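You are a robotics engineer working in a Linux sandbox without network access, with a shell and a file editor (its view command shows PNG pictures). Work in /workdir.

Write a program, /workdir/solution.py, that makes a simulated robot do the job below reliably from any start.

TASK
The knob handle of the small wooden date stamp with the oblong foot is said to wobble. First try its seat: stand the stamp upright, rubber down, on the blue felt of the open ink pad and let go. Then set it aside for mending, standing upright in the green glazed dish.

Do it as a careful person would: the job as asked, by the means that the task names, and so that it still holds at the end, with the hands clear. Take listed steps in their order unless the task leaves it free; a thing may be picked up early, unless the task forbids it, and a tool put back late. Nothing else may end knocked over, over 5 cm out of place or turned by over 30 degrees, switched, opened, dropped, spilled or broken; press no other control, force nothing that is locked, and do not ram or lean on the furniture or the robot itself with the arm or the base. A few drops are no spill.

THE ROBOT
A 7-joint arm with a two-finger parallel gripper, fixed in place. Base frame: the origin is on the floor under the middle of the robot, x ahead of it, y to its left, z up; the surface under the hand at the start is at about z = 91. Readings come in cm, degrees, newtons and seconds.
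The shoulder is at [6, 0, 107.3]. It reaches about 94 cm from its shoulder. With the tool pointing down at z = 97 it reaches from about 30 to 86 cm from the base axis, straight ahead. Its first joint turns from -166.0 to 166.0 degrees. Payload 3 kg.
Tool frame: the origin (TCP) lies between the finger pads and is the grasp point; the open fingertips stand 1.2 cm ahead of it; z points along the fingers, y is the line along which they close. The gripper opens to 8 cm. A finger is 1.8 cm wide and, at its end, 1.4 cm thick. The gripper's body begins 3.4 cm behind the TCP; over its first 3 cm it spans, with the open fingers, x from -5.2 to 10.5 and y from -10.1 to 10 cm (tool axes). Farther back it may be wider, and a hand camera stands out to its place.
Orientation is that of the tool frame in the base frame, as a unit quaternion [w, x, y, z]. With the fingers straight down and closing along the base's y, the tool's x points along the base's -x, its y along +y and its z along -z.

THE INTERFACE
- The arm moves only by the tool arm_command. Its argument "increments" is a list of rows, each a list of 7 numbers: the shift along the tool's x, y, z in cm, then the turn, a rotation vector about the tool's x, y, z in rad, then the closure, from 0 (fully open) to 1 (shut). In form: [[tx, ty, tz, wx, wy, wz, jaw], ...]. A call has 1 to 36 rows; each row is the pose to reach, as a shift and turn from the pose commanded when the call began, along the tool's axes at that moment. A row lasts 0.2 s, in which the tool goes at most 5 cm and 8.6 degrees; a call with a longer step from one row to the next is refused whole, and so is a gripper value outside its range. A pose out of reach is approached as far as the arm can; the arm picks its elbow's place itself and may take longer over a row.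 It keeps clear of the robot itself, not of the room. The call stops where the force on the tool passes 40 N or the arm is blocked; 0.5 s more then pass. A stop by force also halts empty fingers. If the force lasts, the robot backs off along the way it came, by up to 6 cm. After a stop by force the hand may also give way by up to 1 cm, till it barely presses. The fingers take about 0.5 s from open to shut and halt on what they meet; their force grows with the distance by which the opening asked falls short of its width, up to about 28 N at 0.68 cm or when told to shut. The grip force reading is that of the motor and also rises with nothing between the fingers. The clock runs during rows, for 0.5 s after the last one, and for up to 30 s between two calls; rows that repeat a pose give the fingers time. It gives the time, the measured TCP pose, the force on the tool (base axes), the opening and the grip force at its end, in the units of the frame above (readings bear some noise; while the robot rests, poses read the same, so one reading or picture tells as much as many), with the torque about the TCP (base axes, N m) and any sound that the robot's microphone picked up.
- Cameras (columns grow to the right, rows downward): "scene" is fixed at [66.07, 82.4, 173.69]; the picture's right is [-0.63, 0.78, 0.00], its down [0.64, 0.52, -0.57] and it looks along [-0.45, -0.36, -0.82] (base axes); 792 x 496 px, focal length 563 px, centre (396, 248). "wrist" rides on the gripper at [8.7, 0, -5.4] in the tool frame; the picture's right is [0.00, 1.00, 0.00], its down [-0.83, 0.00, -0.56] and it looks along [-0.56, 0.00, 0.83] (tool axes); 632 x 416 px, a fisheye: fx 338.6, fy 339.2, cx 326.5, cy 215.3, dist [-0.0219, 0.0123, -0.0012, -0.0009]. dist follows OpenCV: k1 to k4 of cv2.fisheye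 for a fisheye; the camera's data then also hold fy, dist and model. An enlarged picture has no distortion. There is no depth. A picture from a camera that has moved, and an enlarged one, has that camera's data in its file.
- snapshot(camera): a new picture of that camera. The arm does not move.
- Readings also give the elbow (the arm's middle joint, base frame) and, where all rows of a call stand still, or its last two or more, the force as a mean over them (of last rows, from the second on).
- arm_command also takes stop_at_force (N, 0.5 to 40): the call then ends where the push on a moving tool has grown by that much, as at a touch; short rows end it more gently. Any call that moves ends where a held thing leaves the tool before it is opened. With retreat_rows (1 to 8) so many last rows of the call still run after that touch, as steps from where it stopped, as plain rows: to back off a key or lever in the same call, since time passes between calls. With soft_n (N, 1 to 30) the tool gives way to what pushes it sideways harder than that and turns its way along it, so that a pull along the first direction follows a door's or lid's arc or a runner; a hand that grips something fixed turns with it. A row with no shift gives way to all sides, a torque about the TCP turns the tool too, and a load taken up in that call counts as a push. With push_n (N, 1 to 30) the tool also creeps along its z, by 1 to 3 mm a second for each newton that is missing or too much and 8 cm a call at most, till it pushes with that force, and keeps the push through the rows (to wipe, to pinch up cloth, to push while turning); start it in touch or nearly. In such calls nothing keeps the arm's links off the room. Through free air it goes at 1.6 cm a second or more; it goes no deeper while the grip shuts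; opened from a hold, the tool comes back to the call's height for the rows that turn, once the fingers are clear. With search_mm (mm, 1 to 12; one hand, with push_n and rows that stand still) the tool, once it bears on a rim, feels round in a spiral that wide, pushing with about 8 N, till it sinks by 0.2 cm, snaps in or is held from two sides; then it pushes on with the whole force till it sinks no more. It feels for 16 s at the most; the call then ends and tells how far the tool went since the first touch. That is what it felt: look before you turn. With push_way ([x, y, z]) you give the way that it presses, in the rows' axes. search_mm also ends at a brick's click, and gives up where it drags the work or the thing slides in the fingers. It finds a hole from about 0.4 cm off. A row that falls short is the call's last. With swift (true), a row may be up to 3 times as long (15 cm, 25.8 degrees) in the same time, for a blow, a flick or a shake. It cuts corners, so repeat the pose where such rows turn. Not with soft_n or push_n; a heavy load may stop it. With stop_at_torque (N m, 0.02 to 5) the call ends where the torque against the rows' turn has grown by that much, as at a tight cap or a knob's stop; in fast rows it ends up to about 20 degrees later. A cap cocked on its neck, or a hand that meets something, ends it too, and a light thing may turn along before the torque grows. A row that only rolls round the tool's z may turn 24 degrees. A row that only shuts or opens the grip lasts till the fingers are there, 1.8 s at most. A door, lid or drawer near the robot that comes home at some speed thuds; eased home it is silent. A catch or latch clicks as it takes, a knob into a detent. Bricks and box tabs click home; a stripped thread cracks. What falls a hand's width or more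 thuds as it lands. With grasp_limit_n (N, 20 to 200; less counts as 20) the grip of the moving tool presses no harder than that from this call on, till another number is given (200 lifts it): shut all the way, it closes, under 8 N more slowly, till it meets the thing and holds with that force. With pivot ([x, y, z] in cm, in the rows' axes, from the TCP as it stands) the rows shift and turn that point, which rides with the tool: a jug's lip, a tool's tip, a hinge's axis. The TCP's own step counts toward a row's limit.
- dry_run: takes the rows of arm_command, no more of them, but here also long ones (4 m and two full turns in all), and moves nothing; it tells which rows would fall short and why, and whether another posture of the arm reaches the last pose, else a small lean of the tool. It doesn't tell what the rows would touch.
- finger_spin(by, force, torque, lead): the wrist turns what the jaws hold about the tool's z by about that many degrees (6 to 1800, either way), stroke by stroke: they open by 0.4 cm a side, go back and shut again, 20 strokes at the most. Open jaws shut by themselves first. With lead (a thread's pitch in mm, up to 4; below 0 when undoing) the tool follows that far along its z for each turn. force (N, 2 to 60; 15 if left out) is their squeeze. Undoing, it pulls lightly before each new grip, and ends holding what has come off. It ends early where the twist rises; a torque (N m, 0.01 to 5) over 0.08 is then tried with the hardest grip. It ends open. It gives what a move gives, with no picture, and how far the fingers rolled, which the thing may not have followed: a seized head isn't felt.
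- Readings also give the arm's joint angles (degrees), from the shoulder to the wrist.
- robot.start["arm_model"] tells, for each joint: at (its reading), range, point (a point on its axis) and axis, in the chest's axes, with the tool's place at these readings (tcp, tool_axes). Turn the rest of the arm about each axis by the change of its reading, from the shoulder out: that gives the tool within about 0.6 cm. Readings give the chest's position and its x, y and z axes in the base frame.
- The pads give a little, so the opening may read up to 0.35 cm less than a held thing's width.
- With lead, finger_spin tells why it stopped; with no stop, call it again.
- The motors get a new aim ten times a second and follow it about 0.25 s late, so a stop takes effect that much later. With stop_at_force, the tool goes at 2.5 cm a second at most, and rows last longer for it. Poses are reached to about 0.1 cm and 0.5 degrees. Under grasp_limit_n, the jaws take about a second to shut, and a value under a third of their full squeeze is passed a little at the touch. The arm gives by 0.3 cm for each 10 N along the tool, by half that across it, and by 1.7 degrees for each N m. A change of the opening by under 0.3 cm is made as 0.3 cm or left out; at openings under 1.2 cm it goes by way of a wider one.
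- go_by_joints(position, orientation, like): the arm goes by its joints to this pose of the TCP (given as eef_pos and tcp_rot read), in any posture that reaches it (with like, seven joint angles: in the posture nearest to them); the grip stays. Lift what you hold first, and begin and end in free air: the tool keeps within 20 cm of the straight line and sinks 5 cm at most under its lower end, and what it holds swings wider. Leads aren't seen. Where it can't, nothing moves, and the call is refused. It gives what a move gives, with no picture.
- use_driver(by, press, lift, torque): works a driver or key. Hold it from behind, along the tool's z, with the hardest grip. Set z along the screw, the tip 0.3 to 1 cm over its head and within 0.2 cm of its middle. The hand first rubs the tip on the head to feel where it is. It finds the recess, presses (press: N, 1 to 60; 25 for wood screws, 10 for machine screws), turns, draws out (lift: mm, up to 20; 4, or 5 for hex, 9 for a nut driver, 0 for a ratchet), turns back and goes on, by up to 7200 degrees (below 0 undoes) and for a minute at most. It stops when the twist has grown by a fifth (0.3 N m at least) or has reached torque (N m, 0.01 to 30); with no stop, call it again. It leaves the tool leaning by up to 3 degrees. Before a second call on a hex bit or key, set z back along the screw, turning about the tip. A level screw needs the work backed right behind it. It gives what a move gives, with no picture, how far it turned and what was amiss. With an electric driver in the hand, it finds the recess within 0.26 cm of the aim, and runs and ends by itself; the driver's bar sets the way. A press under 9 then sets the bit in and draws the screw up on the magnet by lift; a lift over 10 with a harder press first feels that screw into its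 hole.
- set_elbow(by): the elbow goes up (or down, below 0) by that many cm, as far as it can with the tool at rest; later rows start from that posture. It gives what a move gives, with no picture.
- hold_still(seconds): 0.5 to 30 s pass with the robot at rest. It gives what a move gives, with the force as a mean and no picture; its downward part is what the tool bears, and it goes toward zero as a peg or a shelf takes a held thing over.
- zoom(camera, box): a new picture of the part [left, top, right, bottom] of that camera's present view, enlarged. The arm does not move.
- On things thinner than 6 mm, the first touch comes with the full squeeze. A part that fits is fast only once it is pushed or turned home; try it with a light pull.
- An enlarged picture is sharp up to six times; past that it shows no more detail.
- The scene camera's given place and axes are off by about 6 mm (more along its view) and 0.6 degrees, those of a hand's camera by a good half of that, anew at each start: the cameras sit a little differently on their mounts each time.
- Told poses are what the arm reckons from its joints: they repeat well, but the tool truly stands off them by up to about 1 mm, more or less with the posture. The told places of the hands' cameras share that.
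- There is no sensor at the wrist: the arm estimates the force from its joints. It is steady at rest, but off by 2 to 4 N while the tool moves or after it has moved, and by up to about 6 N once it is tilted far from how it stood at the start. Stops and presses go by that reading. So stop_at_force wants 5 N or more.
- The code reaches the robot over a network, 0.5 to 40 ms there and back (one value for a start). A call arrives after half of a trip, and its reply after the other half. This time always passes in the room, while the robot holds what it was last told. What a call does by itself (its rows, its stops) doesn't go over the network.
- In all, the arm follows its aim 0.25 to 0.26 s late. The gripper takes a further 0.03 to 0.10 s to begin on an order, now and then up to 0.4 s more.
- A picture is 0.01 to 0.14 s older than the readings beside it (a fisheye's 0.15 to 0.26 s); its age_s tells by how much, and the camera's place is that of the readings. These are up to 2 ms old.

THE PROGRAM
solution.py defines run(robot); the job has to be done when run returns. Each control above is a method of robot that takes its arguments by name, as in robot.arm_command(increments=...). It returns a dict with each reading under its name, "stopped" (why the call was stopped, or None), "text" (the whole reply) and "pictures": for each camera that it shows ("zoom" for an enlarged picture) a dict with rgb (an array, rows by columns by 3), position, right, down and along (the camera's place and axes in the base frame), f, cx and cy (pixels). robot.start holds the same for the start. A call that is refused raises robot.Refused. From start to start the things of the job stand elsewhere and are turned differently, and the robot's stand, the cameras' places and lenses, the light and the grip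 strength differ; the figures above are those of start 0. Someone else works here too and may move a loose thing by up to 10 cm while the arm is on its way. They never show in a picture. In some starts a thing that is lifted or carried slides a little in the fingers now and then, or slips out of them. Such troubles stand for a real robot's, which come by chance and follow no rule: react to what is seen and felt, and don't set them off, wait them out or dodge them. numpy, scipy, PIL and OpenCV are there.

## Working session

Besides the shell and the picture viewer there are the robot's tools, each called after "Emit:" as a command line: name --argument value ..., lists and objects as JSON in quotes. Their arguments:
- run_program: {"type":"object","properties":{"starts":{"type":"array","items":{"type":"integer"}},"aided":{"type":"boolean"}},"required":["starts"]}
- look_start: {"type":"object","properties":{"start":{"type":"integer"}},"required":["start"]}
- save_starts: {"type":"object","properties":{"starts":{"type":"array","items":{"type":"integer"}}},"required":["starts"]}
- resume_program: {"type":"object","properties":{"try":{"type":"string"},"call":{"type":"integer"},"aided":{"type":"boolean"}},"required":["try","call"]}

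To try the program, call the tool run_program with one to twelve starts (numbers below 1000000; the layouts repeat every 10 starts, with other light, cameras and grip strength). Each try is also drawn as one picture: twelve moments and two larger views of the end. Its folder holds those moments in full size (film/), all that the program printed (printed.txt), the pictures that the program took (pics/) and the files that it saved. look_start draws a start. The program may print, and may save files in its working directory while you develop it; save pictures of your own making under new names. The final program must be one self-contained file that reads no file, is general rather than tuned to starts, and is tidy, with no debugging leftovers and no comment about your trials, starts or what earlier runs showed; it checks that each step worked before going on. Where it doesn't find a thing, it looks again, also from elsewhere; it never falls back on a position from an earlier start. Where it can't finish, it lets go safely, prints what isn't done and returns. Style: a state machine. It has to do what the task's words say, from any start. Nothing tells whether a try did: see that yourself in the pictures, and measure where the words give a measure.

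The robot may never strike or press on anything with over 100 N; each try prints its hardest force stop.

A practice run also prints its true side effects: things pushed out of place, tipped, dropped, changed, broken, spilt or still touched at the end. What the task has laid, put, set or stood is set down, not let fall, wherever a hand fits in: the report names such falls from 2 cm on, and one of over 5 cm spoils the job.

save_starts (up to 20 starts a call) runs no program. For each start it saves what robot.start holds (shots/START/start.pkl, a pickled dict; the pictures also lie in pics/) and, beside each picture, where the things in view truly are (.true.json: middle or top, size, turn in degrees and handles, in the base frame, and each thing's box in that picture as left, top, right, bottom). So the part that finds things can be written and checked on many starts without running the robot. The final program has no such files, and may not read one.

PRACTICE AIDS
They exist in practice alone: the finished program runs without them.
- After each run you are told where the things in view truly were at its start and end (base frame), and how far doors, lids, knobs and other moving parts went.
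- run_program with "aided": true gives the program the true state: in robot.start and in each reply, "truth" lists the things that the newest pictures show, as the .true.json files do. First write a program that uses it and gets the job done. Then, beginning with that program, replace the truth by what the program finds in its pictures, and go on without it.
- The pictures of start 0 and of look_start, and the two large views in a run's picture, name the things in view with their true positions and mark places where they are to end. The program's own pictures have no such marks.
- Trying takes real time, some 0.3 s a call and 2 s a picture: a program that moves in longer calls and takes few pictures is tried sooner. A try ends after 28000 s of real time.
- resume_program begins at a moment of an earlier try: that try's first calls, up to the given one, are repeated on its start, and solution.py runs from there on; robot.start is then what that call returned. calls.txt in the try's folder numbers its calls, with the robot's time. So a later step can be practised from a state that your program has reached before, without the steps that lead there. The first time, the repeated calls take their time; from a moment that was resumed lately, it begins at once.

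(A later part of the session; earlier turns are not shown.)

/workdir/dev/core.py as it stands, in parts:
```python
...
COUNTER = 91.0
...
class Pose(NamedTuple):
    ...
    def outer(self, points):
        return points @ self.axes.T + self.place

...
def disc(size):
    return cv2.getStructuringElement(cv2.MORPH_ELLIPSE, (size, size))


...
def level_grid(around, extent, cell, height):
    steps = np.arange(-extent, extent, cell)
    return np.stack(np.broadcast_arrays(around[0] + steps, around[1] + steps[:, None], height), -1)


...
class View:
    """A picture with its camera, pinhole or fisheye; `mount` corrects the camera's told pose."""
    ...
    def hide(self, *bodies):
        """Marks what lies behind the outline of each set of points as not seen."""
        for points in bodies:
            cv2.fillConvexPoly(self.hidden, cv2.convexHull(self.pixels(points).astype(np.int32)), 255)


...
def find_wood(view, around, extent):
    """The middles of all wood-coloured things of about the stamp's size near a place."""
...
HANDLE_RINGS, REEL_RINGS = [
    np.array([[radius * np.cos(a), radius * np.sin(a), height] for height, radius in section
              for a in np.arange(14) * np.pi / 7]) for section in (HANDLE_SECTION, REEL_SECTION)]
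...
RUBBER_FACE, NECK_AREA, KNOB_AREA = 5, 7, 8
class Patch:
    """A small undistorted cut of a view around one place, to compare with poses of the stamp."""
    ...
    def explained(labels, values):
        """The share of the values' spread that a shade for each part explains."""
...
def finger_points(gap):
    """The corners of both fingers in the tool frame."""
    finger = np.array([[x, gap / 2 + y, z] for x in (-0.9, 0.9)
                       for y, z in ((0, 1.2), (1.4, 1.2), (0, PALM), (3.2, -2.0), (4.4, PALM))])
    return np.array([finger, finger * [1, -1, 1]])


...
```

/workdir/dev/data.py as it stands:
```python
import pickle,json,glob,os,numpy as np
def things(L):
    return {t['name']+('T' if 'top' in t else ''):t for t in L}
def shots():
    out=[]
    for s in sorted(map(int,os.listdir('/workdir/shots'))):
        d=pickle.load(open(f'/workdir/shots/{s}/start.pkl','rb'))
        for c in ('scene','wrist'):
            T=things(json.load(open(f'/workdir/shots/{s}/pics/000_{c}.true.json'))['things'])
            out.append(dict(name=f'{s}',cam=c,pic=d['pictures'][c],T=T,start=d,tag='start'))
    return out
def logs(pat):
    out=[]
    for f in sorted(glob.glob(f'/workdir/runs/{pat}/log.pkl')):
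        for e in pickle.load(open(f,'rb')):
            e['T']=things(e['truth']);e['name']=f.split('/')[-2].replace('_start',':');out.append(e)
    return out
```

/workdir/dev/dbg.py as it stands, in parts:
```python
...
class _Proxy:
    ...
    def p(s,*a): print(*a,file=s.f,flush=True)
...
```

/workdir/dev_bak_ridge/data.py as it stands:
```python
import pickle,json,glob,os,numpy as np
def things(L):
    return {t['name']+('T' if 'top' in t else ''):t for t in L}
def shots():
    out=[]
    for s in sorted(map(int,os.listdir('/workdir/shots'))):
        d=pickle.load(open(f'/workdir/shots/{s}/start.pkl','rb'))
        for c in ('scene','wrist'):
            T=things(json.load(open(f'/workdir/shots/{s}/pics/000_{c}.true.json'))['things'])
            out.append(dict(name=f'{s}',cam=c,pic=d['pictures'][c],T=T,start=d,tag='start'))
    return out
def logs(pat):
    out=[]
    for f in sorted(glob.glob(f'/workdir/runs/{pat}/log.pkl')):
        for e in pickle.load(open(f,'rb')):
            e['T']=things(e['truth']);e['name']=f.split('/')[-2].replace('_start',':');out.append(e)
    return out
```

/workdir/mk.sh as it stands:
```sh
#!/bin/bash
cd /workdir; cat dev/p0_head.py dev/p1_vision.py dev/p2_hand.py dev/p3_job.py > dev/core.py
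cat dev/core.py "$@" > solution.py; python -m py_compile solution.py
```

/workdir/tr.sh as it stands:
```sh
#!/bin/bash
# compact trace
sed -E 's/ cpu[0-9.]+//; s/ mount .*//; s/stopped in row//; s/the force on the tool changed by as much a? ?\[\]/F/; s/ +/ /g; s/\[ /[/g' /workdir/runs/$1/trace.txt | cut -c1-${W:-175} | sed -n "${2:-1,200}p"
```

```bash
cd /workdir && ./tr.sh 018_start41 1,40; echo; ./tr.sh 018_start48 1,30; head -30 runs/018_start48/calls.txt; echo; ./tr.sh 018_start49 1,70
```

```text
survey->INSPECT c7 t7 pic3 None felt0.5 dish1.0 gap8.01 z115.0 lean0 q[95 19 2 81 -1 80 82]
 fit [34.16 32.97 91.05] n2 tilt0 match0.91
inspect->PICK c13 t15 pic5 None err[-0.08 0.18 0.05] dyaw-1 tilt0/0 true[34.2, 32.8, 94.5] gap8.01 z112.9 lean-0 q[47 -30 -1 140 0 70 -28]
pick->SURVEY c14 t15 pic6 felt err[-0.08 0.18 0.05] dyaw-1 tilt0/0 true[34.2, 32.8, 94.5] felt5.2 gap8.01 z112.9 lean-0 q[47 -30 -1 140 0 70 -28]
survey->INSPECT c18 t20 pic8 felt err[-0.08 0.18 0.05] dyaw-1 tilt0/0 true[34.2, 32.8, 94.5] felt0.1 dish0.4 gap8.01 z115.0 lean-0 q[85 10 3 94 0 76 -32]
 fit [34.18 32.96 91.18] n2 tilt1 match0.90
inspect->PICK c24 t27 pic10 felt err[-0.06 0.1 0.18] dyaw-1 tilt0/0 true[34.2, 32.8, 94.5] felt0.1 gap8.01 z112.9 lean-0 q[44 -17 0 129 0 69 -121]
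pick->SURVEY c25 t27 pic11 felt err[-0.06 0.1 0.18] dyaw-1 tilt0/0 true[34.2, 32.8, 94.5] felt5.2 gap8.01 z112.9 lean-0 q[44 -17 0 129 0 69 -121]
survey->INSPECT c29 t32 pic13 felt err[-0.06 0.1 0.18] dyaw-1 tilt0/0 true[34.2, 32.8, 94.5] felt0.1 dish0.4 gap8.01 z115.0 lean-0 q[86 32 0 62 0 87 -124]
 fit [34.14 33.01 91.08] n2 tilt0 match0.91
inspect->PICK c35 t40 pic15 felt err[-0.09 0.17 0.08] dyaw-1 tilt0/0 true[34.2, 32.8, 94.5] felt0.1 gap8.01 z112.9 lean-0 q[47 -31 -1 140 0 70 -28]
pick->SURVEY c36 t40 pic16 felt err[-0.09 0.17 0.08] dyaw-1 tilt0/0 true[34.2, 32.8, 94.5] felt5.2 gap8.01 z112.9 lean-0 q[47 -31 -1 140 0 70 -28]
survey->INSPECT c40 t45 pic18 felt err[-0.09 0.17 0.08] dyaw-1 tilt0/0 true[34.2, 32.8, 94.5] felt0.1 dish0.4 gap8.01 z115.0 lean-0 q[84 10 3 94 0 76 -32]
 fit [34.17 32.97 91.13] n2 tilt1 match0.90
inspect->PICK c46 t52 pic20 felt err[-0.08 0.1 0.13] dyaw-1 tilt0/0 true[34.2, 32.8, 94.5] felt0.1 gap8.01 z112.9 lean0 q[44 -17 0 129 0 69 -121]
pick->SURVEY c47 t52 pic21 felt err[-0.08 0.1 0.13] dyaw-1 tilt0/0 true[34.2, 32.8, 94.5] felt5.2 gap8.01 z112.9 lean0 q[44 -17 0 129 0 69 -121]
survey->INSPECT c51 t58 pic23 felt err[-0.08 0.1 0.13] dyaw-1 tilt0/0 true[34.2, 32.8, 94.5] felt0.1 dish0.4 gap8.01 z115.0 lean0 q[86 32 1 62 -1 86 -123]
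 fit [34.15 32.96 91.1 ] n2 tilt0 match0.91
inspect->PICK c57 t66 pic25 felt err[-0.03 0.14 0.1 ] dyaw-1 tilt0/0 true[34.2, 32.8, 94.5] felt0.1 gap8.01 z112.9 lean-0 q[47 -31 0 140 0 70 -29]
pick->SURVEY c58 t66 pic26 felt err[-0.03 0.14 0.1 ] dyaw-1 tilt0/0 true[34.2, 32.8, 94.5] felt5.2 gap8.01 z112.9 lean-0 q[47 -31 0 140 0 70 -29]
survey->INSPECT c62 t71 pic28 felt err[-0.03 0.14 0.1 ] dyaw-1 tilt0/0 true[34.2, 32.8, 94.5] felt0.1 dish0.4 gap8.01 z115.0 lean0 q[85 10 3 94 0 76 -32]
 fit [34.15 32.96 91.15] n2 tilt1 match0.89
inspect->PICK c68 t78 pic30 felt err[-0.09 0.09 0.15] dyaw-0 tilt0/0 true[34.2, 32.8, 94.5] felt0.1 gap8.01 z112.9 lean-0 q[45 -17 -1 129 0 69 -120]
pick->SURVEY c69 t78 pic31 felt err[-0.09 0.09 0.15] dyaw-0 tilt0/0 true[34.2, 32.8, 94.5] felt5.0 gap8.01 z112.9 lean-0 q[45 -17 -1 129 0 69 -120]
survey->INSPECT c73 t83 pic33 felt err[-0.09 0.09 0.15] dyaw-0 tilt0/0 true[34.2, 32.8, 94.5] felt0.1 dish0.4 gap8.01 z115.0 lean0 q[86 32 0 62 0 86 -124]
 fit [34.11 32.96 91.14] n2 tilt0 match0.90
inspect->PICK c79 t91 pic35 felt err[-0.07 0.12 0.14] dyaw-0 tilt0/0 true[34.2, 32.8, 94.5] felt0.1 gap8.01 z112.9 lean0 q[47 -30 0 140 0 70 -28]
pick->SURVEY c80 t91 pic36 felt err[-0.07 0.12 0.14] dyaw-0 tilt0/0 true[34.2, 32.8, 94.5] felt5.2 gap8.01 z112.9 lean0 q[47 -30 0 140 0 70 -28]
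survey->INSPECT c84 t96 pic38 felt err[-0.07 0.12 0.14] dyaw-0 tilt0/0 true[34.2, 32.8, 94.5] felt0.1 dish0.4 gap8.01 z115.0 lean0 q[84 10 4 94 -1 76 -32]
 fit [34.17 32.95 91.13] n2 tilt1 match0.91
inspect->PICK c90 t103 pic40 felt err[-0.07 0.08 0.13] dyaw-1 tilt0/0 true[34.2, 32.8, 94.5] felt0.1 gap8.01 z112.9 lean-0 q[44 -17 0 129 0 69 -121]
pick->SURVEY c91 t103 pic41 felt err[-0.07 0.08 0.13] dyaw-1 tilt0/0 true[34.2, 32.8, 94.5] felt5.2 gap8.01 z112.9 lean-0 q[44 -17 0 129 0 69 -121]
survey->INSPECT c95 t109 pic43 felt err[-0.07 0.08 0.13] dyaw-1 tilt0/0 true[34.2, 32.8, 94.5] felt0.1 dish0.4 gap8.01 z115.0 lean0 q[87 32 -1 62 0 86 -124]
 fit [34.12 32.92 91.14] n2 tilt0 match0.90
inspect->PICK c101 t117 pic45 felt err[-0.05 0.12 0.14] dyaw0 tilt0/0 true[34.2, 32.8, 94.5] felt0.1 gap8.01 z112.9 lean-0 q[47 -30 -1 140 0 70 -28]
pick->SURVEY c102 t117 pic46 felt err[-0.05 0.12 0.14] dyaw0 tilt0/0 true[34.2, 32.8, 94.5] felt5.2 gap8.01 z112.9 lean-0 q[47 -30 -1 140 0 70 -28]
survey->INSPECT c106 t121 pic48 felt err[-0.05 0.12 0.14] dyaw0 tilt0/0 true[34.2, 32.8, 94.5] felt0.1 dish0.4 gap8.01 z115.0 lean0 q[84 10 4 94 -1 76 -32]
 fit [34.17 33. 91.07] n2 tilt1 match0.90
inspect->PICK c112 t128 pic50 felt err[-0.07 0.13 0.07] dyaw-1 tilt0/0 true[34.2, 32.8, 94.5] felt0.1 gap8.01 z112.9 lean-0 q[45 -17 0 129 0 69 -120]
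pick->SURVEY c113 t128 pic51 felt err[-0.07 0.13 0.07] dyaw-1 tilt0/0 true[34.2, 32.8, 94.5] felt5.2 gap8.01 z112.9 lean-0 q[45 -17 0 129 0 69 -120]

 REFUSED go_by_joints it found no way there; nothing moved
 REFUSED go_by_joints it found no way there; nothing moved
 REFUSED go_by_joints it found no way there; nothing moved
 REFUSED go_by_joints it found no way there; nothing moved
 REFUSED go_by_joints it found no way there; nothing moved
 REFUSED go_by_joints it found no way there; nothing moved
 REFUSED go_by_joints it found no way there; nothing moved
 REFUSED go_by_joints it found no way there; nothing moved
survey->INSPECT c1 t0 pic1 None felt0.9 dish1.0 gap8.0 z121.0 lean0 q[40 -44 58 113 37 93 92]
 REFUSED go_by_joints it found no way there; nothing moved
 REFUSED go_by_joints it found no way there; nothing moved
 REFUSED go_by_joints it found no way there; nothing moved
 REFUSED go_by_joints it found no way there; nothing moved
inspect->INSPECT c1 t0 pic1 None gap8.0 z121.0 lean0 q[40 -44 58 113 37 93 92]
 REFUSED go_by_joints it found no way there; nothing moved
 REFUSED go_by_joints it found no way there; nothing moved
 REFUSED go_by_joints it found no way there; nothing moved
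 REFUSED go_by_joints it found no way there; nothing moved
inspect->INSPECT c1 t0 pic1 None gap8.0 z121.0 lean0 q[40 -44 58 113 37 93 92]
 REFUSED go_by_joints it found no way there; nothing moved
 REFUSED go_by_joints it found no way there; nothing moved
 REFUSED go_by_joints it found no way there; nothing moved
 REFUSED go_by_joints it found no way there; nothing moved
inspect->SURVEY c1 t0 pic1 None gap8.0 z121.0 lean0 q[40 -44 58 113 37 93 92]
 REFUSED go_by_joints it found no way there; nothing moved
 REFUSED go_by_joints it found no way there; nothing moved
 REFUSED go_by_joints it found no way there; nothing moved
 REFUSED go_by_joints it found no way there; nothing moved
 REFUSED go_by_joints it found no way there; nothing moved
 REFUSED go_by_joints it found no way there; nothing moved
1 0.0 s snapshot
2 1.1 s snapshot
3 1.7 s snapshot
4 2.7 s snapshot
5 3.3 s snapshot
6 3.9 s snapshot
7 4.5 s snapshot
8 5.1 s snapshot
9 6.1 s snapshot
10 6.8 s snapshot
11 7.4 s snapshot
12 8.0 s snapshot
13 8.7 s snapshot
14 9.3 s snapshot
15 10.3 s snapshot

survey->INSPECT c9 t11 pic3 None felt0.3 dish0.2 gap7.99 z115.4 lean30 q[87 32 5 68 -27 60 -125]
 fit [18.87 39.09 91.13] n2 tilt0 match0.87
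inspect->PICK c16 t20 pic5 None err[0.16 -0.02 0.13] dyaw-1 tilt0/0 true[18.7, 39.1, 94.5] gap7.99 z112.9 lean-0 q[66 -32 0 141 0 71 -54]
pick->CARRY c25 t32 pic8 felt err[0.15 0.04 0.15] dyaw-1 tilt0/0 true[18.7, 39.0, 99.4] felt0.2 gap2.13 z99.9 lean20 q[73 -21 4 155 -26 41 -94]
carry->CARRY c29 t37 pic10 felt err[0.01 0.07 0.11] dyaw-1 tilt0/0 true[16.1, 82.9, 99.3] felt0.2 gap2.13 z99.8 lean20 q[75 50 15 60 -18 51 -163]
carry->CARRY c31 t38 pic11 felt err[0.08 -0.01 0.08] dyaw-0 tilt6/0 true[16.2, 83.3, 97.8] felt0.2 gap2.13 z98.2 lean20 q[75 52 15 59 -19 51 -163]
carry->SET_DOWN c32 t38 pic12 felt err[0.09 -0.03 0.08] dyaw-0 tilt8/0 true[16.2, 83.3, 97.8] felt0.2 gap2.13 z98.2 lean20 q[75 52 15 59 -19 51 -163]
 stop: 14: F [16.29, 83.48, 96.35] [1.5, 1.1, -0.2] gap 2.11
set_down->INSPECT c38 t47 pic12 felt err[0.04 -0.03 0.09] dyaw-0 tilt7/0 true[16.3, 83.4, 95.9] felt0.2 gap7.99 z96.7 lean20 q[75 54 15 59 -19 49 -163]
 fit [16.33 83.42 92.5 ] n2 tilt1 match0.85
inspect->PICK c48 t58 pic14 felt err[0.12 -0. 0.1 ] dyaw1 tilt0/0 true[16.3, 83.4, 95.9] felt0.2 gap7.99 z110.0 lean-20 q[70 39 4 62 16 71 -66]
pick->CARRY c58 t72 pic17 dish err[0.01 -0.05 0.05] dyaw1 tilt0/2 true[16.4, 83.4, 102.4] dish0.1 gap2.11 z102.8 lean20 q[82 49 3 56 -3 54 -176]
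 stop: 8: the held thing left the tool; the commande [] [29.43, 69.37, 102.87] [0.6, 0.1, -1.6] gap 0.0
carry->CARRY c62 t75 pic19 dish err[-11.28 22.4 2.7 ] dyaw2 tilt0/110 true[27.7, 61.0, 93.3] dish0.1 gap0.0 z102.9 lean20 q[74 25 -3 97 -2 38 -171]
carry->SLIPPED c62 t75 pic19 dish err[-11.28 22.4 2.7 ] dyaw2 tilt0/110 true[27.7, 61.0, 93.3] dish0.1 gap0.0 z102.9 lean20 q[74 25 -3 97 -2 38 -171]
slipped->INSPECT c63 t78 pic19 dish err[1.75 8.66 9.34] dyaw-14 tilt3/113 true[27.7, 60.7, 93.2] dish0.1 gap0.0 z102.9 lean20 q[74 25 -3 97 -2 38 -171]
 fit [27.18 60.21 94.31] n2 tilt88 match0.50
 fit [27.26 60.85 92.04] n3 tilt68 match0.43
 fit [27.16 60.77 92.28] n4 tilt68 match0.38
inspect->SURVEY c83 t104 pic24 dish err[1.75 8.66 9.34] dyaw-14 tilt3/113 true[27.7, 60.7, 93.2] dish0.1 gap7.97 z109.4 lean-0 q[70 18 2 92 -1 71 102]
survey->INSPECT c84 t104 pic25 dish err[1.75 8.66 9.34] dyaw-14 tilt3/113 true[27.7, 60.7, 93.2] felt0.2 dish0.1 gap7.97 z109.4 lean-0 q[70 18 2 92 -1 71 102]
inspect->SURVEY c88 t116 pic26 dish err[1.75 8.66 9.34] dyaw-14 tilt3/113 true[27.7, 60.7, 93.2] dish0.1 gap7.97 z105.1 lean45 q[111 47 12 67 -39 26 -140]
survey->SURVEY c93 t122 pic28 dish err[1.75 8.66 9.34] dyaw-14 tilt3/113 true[27.7, 60.7, 93.2] felt0.2 dish0.4 gap7.97 z118.8 lean-0 q[47 23 0 70 0 88 -163]
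survey->INSPECT c94 t122 pic29 dish err[1.75 8.66 9.34] dyaw-14 tilt3/113 true[27.7, 60.7, 93.2] felt0.2 dish0.4 gap7.97 z118.8 lean-0 q[47 23 0 70 0 88 -163]
 fit [27.17 60.66 93.62] n2 tilt84 match0.49
inspect->SURVEY c101 t131 pic31 dish err[1.75 8.66 9.34] dyaw-14 tilt3/113 true[27.7, 60.7, 93.2] dish0.4 gap7.97 z112.9 lean0 q[65 12 -1 94 0 74 -71]
survey->SURVEY c106 t136 pic33 dish err[1.75 8.66 9.34] dyaw-14 tilt3/113 true[27.7, 60.7, 93.2] felt0.2 dish0.4 gap7.97 z118.8 lean-0 q[69 -3 6 105 1 78 -75]
survey->SURVEY c110 t140 pic35 dish err[1.75 8.66 9.34] dyaw-14 tilt3/113 true[27.7, 60.7, 93.2] felt0.2 dish0.4 gap7.97 z118.8 lean0 q[16 -5 -10 106 -1 78 -69]
survey->SURVEY c115 t144 pic37 dish err[1.75 8.66 9.34] dyaw-14 tilt3/113 true[27.7, 60.7, 93.2] felt0.2 dish0.4 gap7.97 z118.8 lean-0 q[-2 -4 -27 105 -2 78 -73]
survey->SURVEY c119 t148 pic39 dish err[1.75 8.66 9.34] dyaw-14 tilt3/113 true[27.7, 60.7, 93.2] felt0.2 dish0.4 gap7.97 z118.8 lean0 q[-4 29 0 61 0 91 -34]
survey->INSPECT c120 t148 pic40 dish err[1.75 8.66 9.34] dyaw-14 tilt3/113 true[27.7, 60.7, 93.2] felt0.2 dish0.4 gap7.97 z118.8 lean0 q[-4 29 0 61 0 91 -34]
 fit [27.12 60.57 93.55] n2 tilt83 match0.51
 fit [27.41 60.73 91.9 ] n3 tilt64 match0.40
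inspect->SURVEY c129 t163 pic43 dish err[1.75 8.66 9.34] dyaw-14 tilt3/113 true[27.7, 60.7, 93.2] dish0.4 gap7.97 z109.4 lean0 q[75 14 -2 97 1 70 58]
survey->INSPECT c130 t163 pic44 dish err[1.75 8.66 9.34] dyaw-14 tilt3/113 true[27.7, 60.7, 93.2] felt0.2 dish0.4 gap7.97 z109.4 lean0 q[75 14 -2 97 1 70 58]
inspect->SURVEY c134 t173 pic45 dish err[1.75 8.66 9.34] dyaw-14 tilt3/113 true[27.7, 60.7, 93.2] dish0.4 gap7.97 z105.2 lean45 q[109 47 23 66 -62 42 -113]
survey->SURVEY c139 t181 pic47 dish err[1.75 8.66 9.34] dyaw-14 tilt3/113 true[27.7, 60.7, 93.2] felt0.2 dish0.2 gap7.97 z118.8 lean0 q[19 31 2 58 -1 92 -39]
survey->SURVEY c144 t185 pic49 dish err[1.75 8.66 9.34] dyaw-14 tilt3/113 true[27.7, 60.7, 93.2] felt0.2 dish0.2 gap7.97 z118.8 lean0 q[38 28 12 63 -6 90 -26]
survey->SURVEY c149 t190 pic51 dish err[1.75 8.66 9.34] dyaw-14 tilt3/113 true[27.7, 60.7, 93.2] felt0.1 dish0.2 gap7.97 z118.8 lean0 q[56 30 23 61 -11 91 -29]
survey->INSPECT c150 t190 pic52 dish err[1.75 8.66 9.34] dyaw-14 tilt3/113 true[27.7, 60.7, 93.2] felt0.1 dish0.2 gap7.97 z118.8 lean0 q[56 30 23 61 -11 91 -29]
inspect->SURVEY c153 t193 pic53 dish err[1.75 8.66 9.34] dyaw-14 tilt3/113 true[27.7, 60.7, 93.2] dish0.2 gap7.97 z107.6 lean0 q[74 23 2 87 -1 71 -28]
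survey->SURVEY c158 t198 pic55 dish err[1.75 8.66 9.34] dyaw-14 tilt3/113 true[27.7, 60.7, 93.2] felt0.2 dish0.2 gap7.97 z118.8 lean-0 q[88 27 13 65 -6 89 -20]
survey->INSPECT c159 t198 pic56 dish err[1.75 8.66 9.34] dyaw-14 tilt3/113 true[27.7, 60.7, 93.2] felt0.2 dish0.2 gap7.97 z118.8 lean-0 q[88 27 13 65 -6 89 -20]
inspect->SURVEY c163 t201 pic57 dish err[1.75 8.66 9.34] dyaw-14 tilt3/113 true[27.7, 60.7, 93.2] dish0.2 gap7.97 z107.6 lean0 q[89 26 11 82 -6 72 -19]
survey->INSPECT c164 t201 pic58 dish err[1.75 8.66 9.34] dyaw-14 tilt3/113 true[27.7, 60.7, 93.2] felt0.2 dish0.2 gap7.97 z107.6 lean0 q[89 26 11 82 -6 72 -19]
 fit [27.28 60.99 92.19] n2 tilt65 match0.46
 fit [27.35 60.85 91.94] n3 tilt64 match0.40
inspect->INSPECT c174 t217 pic61 dish err[1.75 8.66 9.34] dyaw-14 tilt3/113 true[27.7, 60.7, 93.2] dish0.2 gap7.97 z109.3 lean-0 q[68 20 0 89 0 72 -112]
inspect->SURVEY c178 t226 pic62 dish err[1.75 8.66 9.34] dyaw-14 tilt3/113 true[27.7, 60.7, 93.2] dish0.2 gap7.97 z107.0 lean30 q[107 41 26 69 -47 60 -110]
survey->GIVE_UP c179 t226 pic63 dish err[1.75 8.66 9.34] dyaw-14 tilt3/113 true[27.7, 60.7, 93.2] felt0.2 dish0.2 gap7.97 z107.0 lean30 q[107 41 26 69 -47 60 -110]
give_up-> c179 t226 pic63 dish err[1.75 8.66 9.34] dyaw-14 tilt3/113 true[27.7, 60.7, 93.2] dish0.2 gap7.97 z107.0 lean30 q[107 41 26 69 -47 60 -110]
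```

View /workdir/runs/018_start48/film.png

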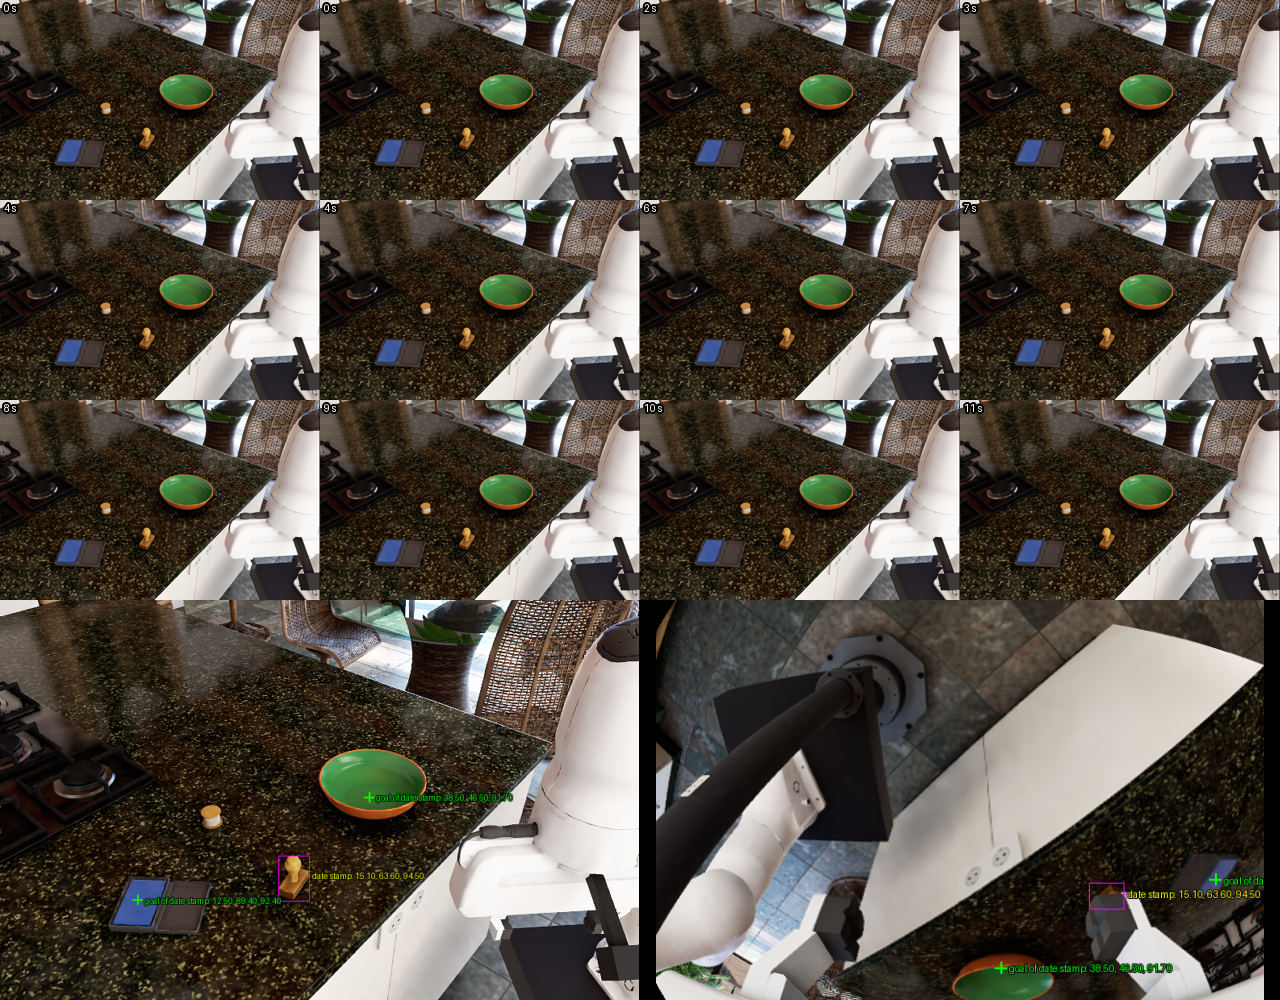

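```bash
cd /workdir && cat dev/show.py; python dev/show.py 018_start49 19,20,21,22,23,24 3 500 && cp dev/a.png dev/a49.png; python dev/show.py 018_start41 0,5,6,10 2 790; for s in 8 18 28 38 48; do python - <<E
import pickle
d=pickle.load(open('shots/$s/start.pkl','rb')); print($s,d['eef_pos'],d['joint angles'],d['chest position'],d['tcp_rot'])
E
done; for r in 015_start8 016_start28 017_start38; do head -4 runs/$r/trace.txt | cut -c1-200; done; grep -c REFUSED runs/01[0-8]*/trace.txt | grep -v ':0'
```

```text
import sys; sys.path.insert(0,'dev')
from data import *; from mont import *
L=logs(sys.argv[1]); idx=[int(i) for i in sys.argv[2].split(',')]
mont([lab(L[i]['pic']['rgb'],f"{i} {L[i]['tag']}") for i in idx],int(sys.argv[3]) if len(sys.argv)>3 else 3,w=int(sys.argv[4]) if len(sys.argv)>4 else 632)
8 [40.36, 35.58, 116.1] [44.3, -12.0, 1.5, 118.7, 0.3, 73.3, 45.7] [0.0, -0.01, 107.3] [0.0, 0.0, 1.0, 0.0]
18 [-4.42, 41.2, 115.73] [70.0, -28.2, 28.7, 130.5, 13.6, 75.0, 92.2] [0.0, 0.01, 107.3] [0.0, 0.0, 1.0, 0.0]
28 [-6.16, 37.45, 114.57] [88.8, -31.2, 16.1, 137.0, 8.6, 73.3, 100.2] [0.01, 0.0, 107.3] [-0.001, 0.001, 1.0, 0.0]
38 [-7.03, 37.88, 120.79] [91.4, -29.8, 13.8, 127.1, 6.8, 82.0, 102.5] [-0.0, 0.0, 107.31] [0.0, 0.0, 1.0, 0.001]
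48 [-19.71, 39.65, 121.03] [40.3, -44.3, 58.5, 113.0, 36.7, 93.3, 92.1] [-0.02, 0.01, 107.27] [-0.001, 0.0, 1.0, 0.0]
survey->INSPECT c9 t11 cpu0.8 pic3 None  felt0.2 dish0.5 gap8.0 z113.4 lean45 q[  92   35    6   70  -48   52 -107]
   fit [15.12 63.47 91.11] n2 tilt1 match0.86 mount [ 0.12 -0.   -0.37 -0.29  0.34  0.06]
inspect->PICK c16 t19 cpu1.2 pic5 None err[ 0.03 -0.18  0.11] dyaw0 tilt0/0 true[15.1, 63.6, 94.5] gap8.0 z112.9 lean0 q[ 83   7  -4 101   0  72 -41]
pick->CARRY c25 t34 cpu3.0 pic8 felt err[-0.18  0.06 -0.04] dyaw2 tilt0/3 true[15.3, 63.4, 100.8] felt0.1 gap2.0 z100.9 lean39 q[  78   11    1  124  -59   14 -107]
PRE {'name': 'date stamp', 'centre': [18.0, 68.9, 92.5], 'size': [6.0, 3.0, 7.0], 'yaw': -30.0, 'tilt': 91, 'foot_top_z': [90.9, 94.0], 'handles': [[18.8, 70.4, 92.4]]}
survey->INSPECT c19 t38 cpu0.8 pic4 None  felt0.4 dish0.3 gap7.96 z115.5 lean30 q[  84   39    4   60  -11   53 -164]
   fit [16.28 65.84 92.37] n2 tilt89 match0.86 mount [-0.48  0.02  0.31 -0.07  0.16  0.13]
   fit [16.29 65.83 92.32] n3 tilt88 match0.86 mount [-0.48  0.02  0.31 -0.07  0.16  0.13]
survey->INSPECT c9 t13 cpu0.8 pic3 None  felt0.3 dish0.5 gap8.0 z113.2 lean45 q[  93   37    4   68  -47   53 -108]
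   fit [15.03 63.34 91.03] n2 tilt0 match0.88 mount [ 0.18 -0.04 -0.15  0.31  0.25 -0.02]
inspect->PICK c16 t22 cpu1.8 pic5 None err[-0.04 -0.27  0.03] dyaw1 tilt0/0 true[15.1, 63.6, 94.5] gap8.0 z112.8 lean-0 q[ 80   7  -1 101   0  72 -40]
pick->CARRY c25 t37 cpu3.0 pic8 felt err[-0.03 -0.22 -0.09] dyaw1 tilt0/1 true[15.1, 63.5, 100.9] felt0.4 gap1.92 z101.0 lean39 q[  79   11    0  124  -58   14 -107]
runs/011_start15/trace.txt:4
runs/017_start33/trace.txt:4
runs/018_start48/trace.txt:208
```

View /workdir/dev/a49.png

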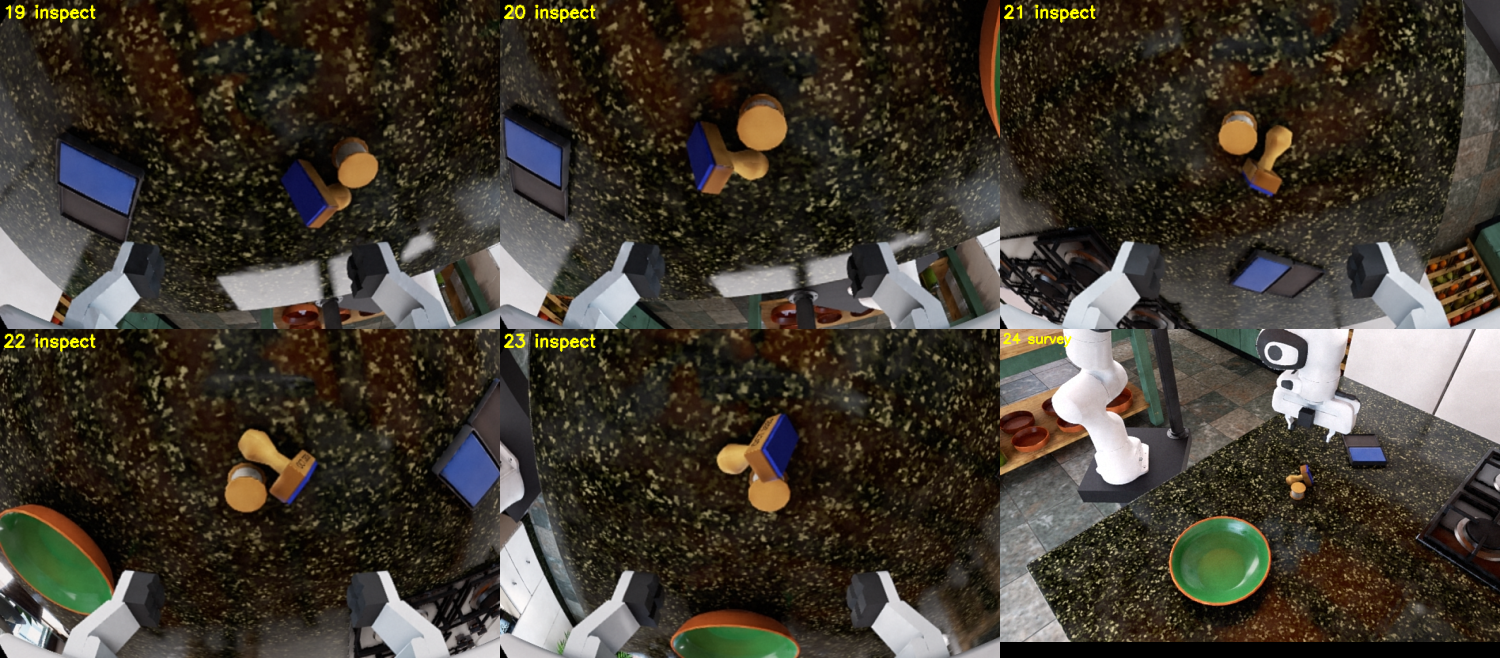

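View /workdir/dev/a.png

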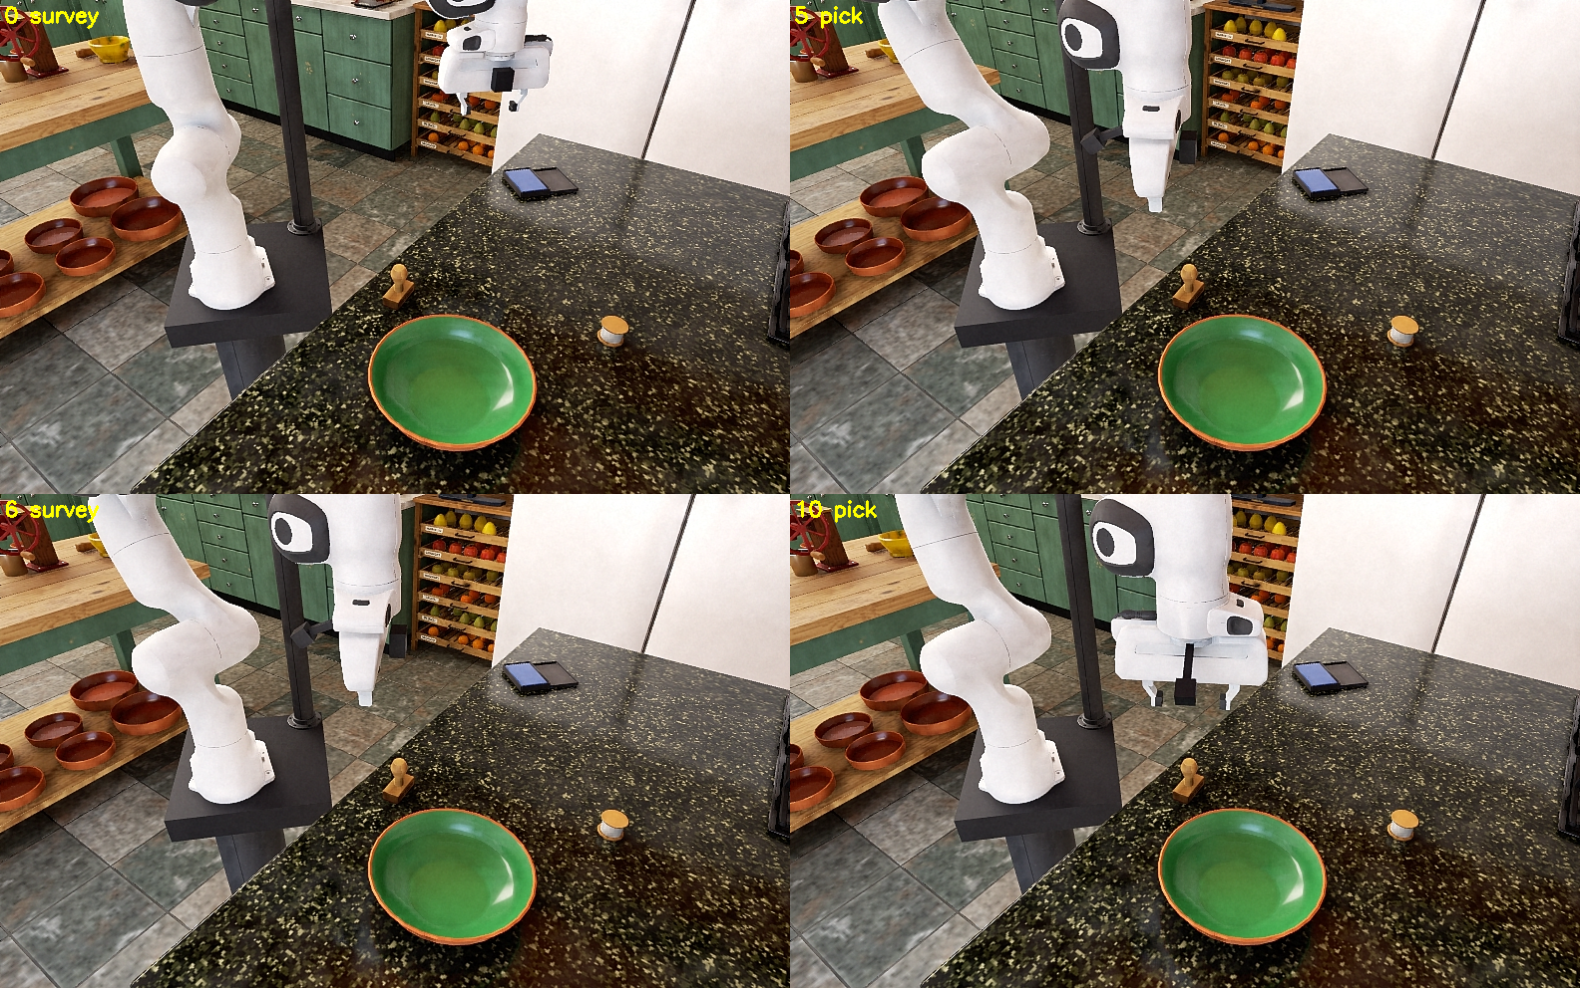

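```bash
cd /workdir && cat dev/t_set.py; cat dev/data.py; ls dev
```

```text
import sys,time,pickle;sys.path.insert(0,'dev')
from core import *
np.set_printoptions(precision=2,suppress=True,linewidth=200)
S=pickle.load(open('dev/set.pkl','rb'));n=0
def reel(P,place):
    start=place[:2]
    return -minimize(lambda p:-np.mean([q.reel_score(p) for q in P]),start,method="Nelder-Mead",options={"initial_simplex":start+np.eye(3,2,-1),"xatol":.05,"fatol":1e-3}).fun
for k,o in enumerate(S):
    if o['kind'] not in sys.argv[1].split(',') or (o['kind']=='up' and k%6): continue
    P,t=o['patches'],o['t'];t0=time.time();st,m=search_stamp(P,o['place'],keep=4);t0=time.time()-t0
    e=''
    if o['kind'] in('up','side','end'): e=f"true{t['tilt']} err{np.linalg.norm(st.outer(UP*3.5)-t['centre']):.1f} knob{np.linalg.norm(st.outer(UP*5.2)-t['handles'][0]):.1f} crossing-centre{o['place']-t['centre']}"
    print(o['name'],o['kind'],f"tilt{st.tilt:.0f} match{m:.2f} score{np.mean([p.score(st) for p in P]):.2f} reel{reel(P,o['place']):.2f} {t0:.1f}s",e)
import pickle,json,glob,os,numpy as np
def things(L):
    return {t['name']+('T' if 'top' in t else ''):t for t in L}
def shots():
    out=[]
    for s in sorted(map(int,os.listdir('/workdir/shots'))):
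        d=pickle.load(open(f'/workdir/shots/{s}/start.pkl','rb'))
        for c in ('scene','wrist'):
            T=things(json.load(open(f'/workdir/shots/{s}/pics/000_{c}.true.json'))['things'])
            out.append(dict(name=f'{s}',cam=c,pic=d['pictures'][c],T=T,start=d,tag='start'))
    return out
def logs(pat):
    out=[]
    for f in sorted(glob.glob(f'/workdir/runs/{pat}/log.pkl')):
        for e in pickle.load(open(f,'rb')):
            e['T']=things(e['truth']);e['name']=f.split('/')[-2].replace('_start',':');out.append(e)
    return out
a.png
a49.png
core.py
data.py
dbg.py
kin.py
mc.py
mkset.py
mont.py
motion.py
off.py
p0_head.py
p1_vision.py
p2_hand.py
p3_job.py
proto.py
proto2.py
scene0.png
scene1.png
scene2.png
set.pkl
shape.py
shape2.py
show.py
stats.py
t_felt.py
t_held.py
t_insp.py
t_kin.py
t_one.py
t_plan.py
t_reach.py
t_set.py
t_vis.py
t_vis2.py
t_vis3.py
t_vis4.py
t_wb.py
wrist0.png
wrist1.png
x_depth.py
x_grip.py
x_joints.py
x_lay.py
x_moved.py
x_shape.py
```

```bash
cd /workdir && cat dev/mkset.py; nproc; cat > dev/t_reel.py <<'E'
import sys,time,pickle;sys.path.insert(0,'dev')
from core import *; from data import *
from multiprocessing import Pool
np.set_printoptions(precision=2,suppress=True,linewidth=200)
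def draw_reel(p,place):
    pixels = p.pixels(REEL_RINGS + [*place[:2], COUNTER]).reshape(3, -1, 2)
    labels = np.zeros((p.SIZE, p.SIZE), np.uint8)
    for label, part in zip((NECK_AREA, RUBBER_FACE, KNOB_AREA), pixels):
        cv2.fillConvexPoly(labels, cv2.convexHull(part), label, shift=4)
    return labels
def match(p,labels,d=19):
    near = (cv2.dilate(labels, disc(d)) > 0) & p.usable
    return p.explained(labels[near], p.wood[near].astype(float))
def find(P,around,d=19):
    f=lambda s:-np.mean([match(p,draw_reel(p,s),d) for p in P])
    start=min(level_grid(around,4.2,0.7,COUNTER).reshape(-1,3),key=f)[:2]
    r=minimize(f,start,method='Nelder-Mead',options={"initial_simplex":start+0.4*np.eye(3,2,-1),"xatol":.03,"fatol":1e-3})
    return r.x,-r.fun
def one(o):
    return o['name'],o['kind'],[round(find([p],o['place'])[1],2) for p in o['patches']],round(find(o['patches'],o['place'])[1],2)
if __name__=='__main__':
    S=pickle.load(open('dev/set.pkl','rb'))
    S=[o for k,o in enumerate(S) if o['kind']!='up' or k%4==0]
    R=Pool(4).map(one,S)
    for k in sorted({r[1] for r in R}):
        print(k,'single',np.percentile(sum([r[2] for r in R if r[1]==k],[]),[0,10,50,90,100]),'multi',np.percentile([r[3] for r in R if r[1]==k],[0,10,50,90,100]),sum(r[1]==k for r in R))
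    L=logs('018_start49'); V=[]
    for i in (20,21,22,23):
        e=L[i]; v=View(e['pic'],Pose(*e['mount'])); v.hide(*Pose(*e['pose']).outer(finger_points(e['gap'])))
        b=find_wood(v,np.array([27,60,93]),12); print(i,b,[find([Patch(v,x)],x) for x in b], e['T'].get('wick reel'))
        V.append(Patch(v,b[0]))
    t=time.time();print(find(V[:2],b[0]),time.time()-t,find(V,b[0]))
E
./mk.sh dev/dbg.py; python dev/t_reel.py
```

```text
import sys,time;sys.path.insert(0,'dev')
from core import *
from data import *
import glob,pickle
out=[]
for f in sorted(glob.glob('runs/0[01]*/log.pkl')):
    n=f.split('/')[1]
    if n<'009': continue
    try: L=logs(n)
    except Exception as e: continue
    i=0
    while i<len(L)-1:
        a,b=L[i:i+2]
        if not(a['tag']==b['tag']=='inspect'): i+=1;continue
        m=b['mount'] and Pose(*b['mount']);V=[View(e['pic'],m) if m else View(e['pic']) for e in (a,b)]
        for v,e in zip(V,(a,b)): v.hide(*Pose(*e['pose']).outer(finger_points(e['gap'])))
        aims=[v.on_level(v.centre+[0,-30],93.8) for v in V]
        B=[find_wood(v,aims[1],8) for v in V]
        if apart(*aims)>5 or not all(B) or np.linalg.norm(V[0].camera.place-V[1].camera.place)<8: i+=1;continue
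        S=[(v,min(bl,key=lambda x:apart(x,aims[1]))) for v,bl in zip(V,B)]
        c=Job.crossing(S);t=b['T'].get('date stamp')
        kind='other'
        if t and apart(t['centre'],c)<4: kind='up' if t['tilt']<10 else 'side' if t['tilt']<100 else 'end'
        r=b['T'].get('wick reel')
        if r and apart(r['centre'],c)<3: kind='reel'
        out.append(dict(name=f'{n}:{i}',kind=kind,patches=[Patch(v,x) for v,x in S],place=c,t=t))
        i+=2
pickle.dump(out,open('dev/set.pkl','wb'))
import collections;print(collections.Counter(o['kind'] for o in out))
2
end single [0.26 0.27 0.41 0.44 0.55] multi [0.2  0.3  0.39 0.42 0.43] 10
other single [0.   0.01 0.07 0.14 0.15] multi [0. 0. 0. 0. 0.] 1
reel single [0.84 0.85 0.87 0.91 0.91] multi [0.49 0.83 0.86 0.88 0.88] 11
side single [0.05 0.17 0.35 0.45 0.51] multi [0.08 0.12 0.24 0.4  0.44] 24
up single [-0.09  0.16  0.37  0.46  0.57] multi [-0.19 -0.03  0.29  0.43  0.46] 33
20 [array([29.6 , 60.18, 93.8 ])] [(array([32.15, 60.24]), np.float64(0.8452172892736748))] {'name': 'wick reel', 'centre': [32.0, 60.2, 92.5], 'size': [4.0, 4.0, 3.0], 'yaw': -45.0, 'tilt': 0, 'foot_top_z': [91.0, 94.0]}
21 [array([29.41, 60.77, 93.8 ])] [(array([32.12, 60.39]), np.float64(0.879922374126653))] {'name': 'wick reel', 'centre': [32.0, 60.2, 92.5], 'size': [4.0, 4.0, 3.0], 'yaw': -45.0, 'tilt': 0, 'foot_top_z': [91.0, 94.0]}
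22 [array([29.67, 60.73, 93.8 ])] [(array([32.28, 60.3 ]), np.float64(0.7502126784751524))] {'name': 'wick reel', 'centre': [32.0, 60.2, 92.5], 'size': [4.0, 4.0, 3.0], 'yaw': -45.0, 'tilt': 0, 'foot_top_z': [91.0, 94.0]}
23 [array([30.32, 60.02, 93.8 ])] [(array([32.31, 60.15]), np.float64(0.5406353130750345))] {'name': 'wick reel', 'centre': [32.0, 60.2, 92.5], 'size': [4.0, 4.0, 3.0], 'yaw': -45.0, 'tilt': 0, 'foot_top_z': [91.0, 94.0]}
(array([32.13, 60.28]), np.float64(0.8440963434150208)) 0.06682443618774414 (array([32.2 , 60.26]), np.float64(0.7250416399062559))
```

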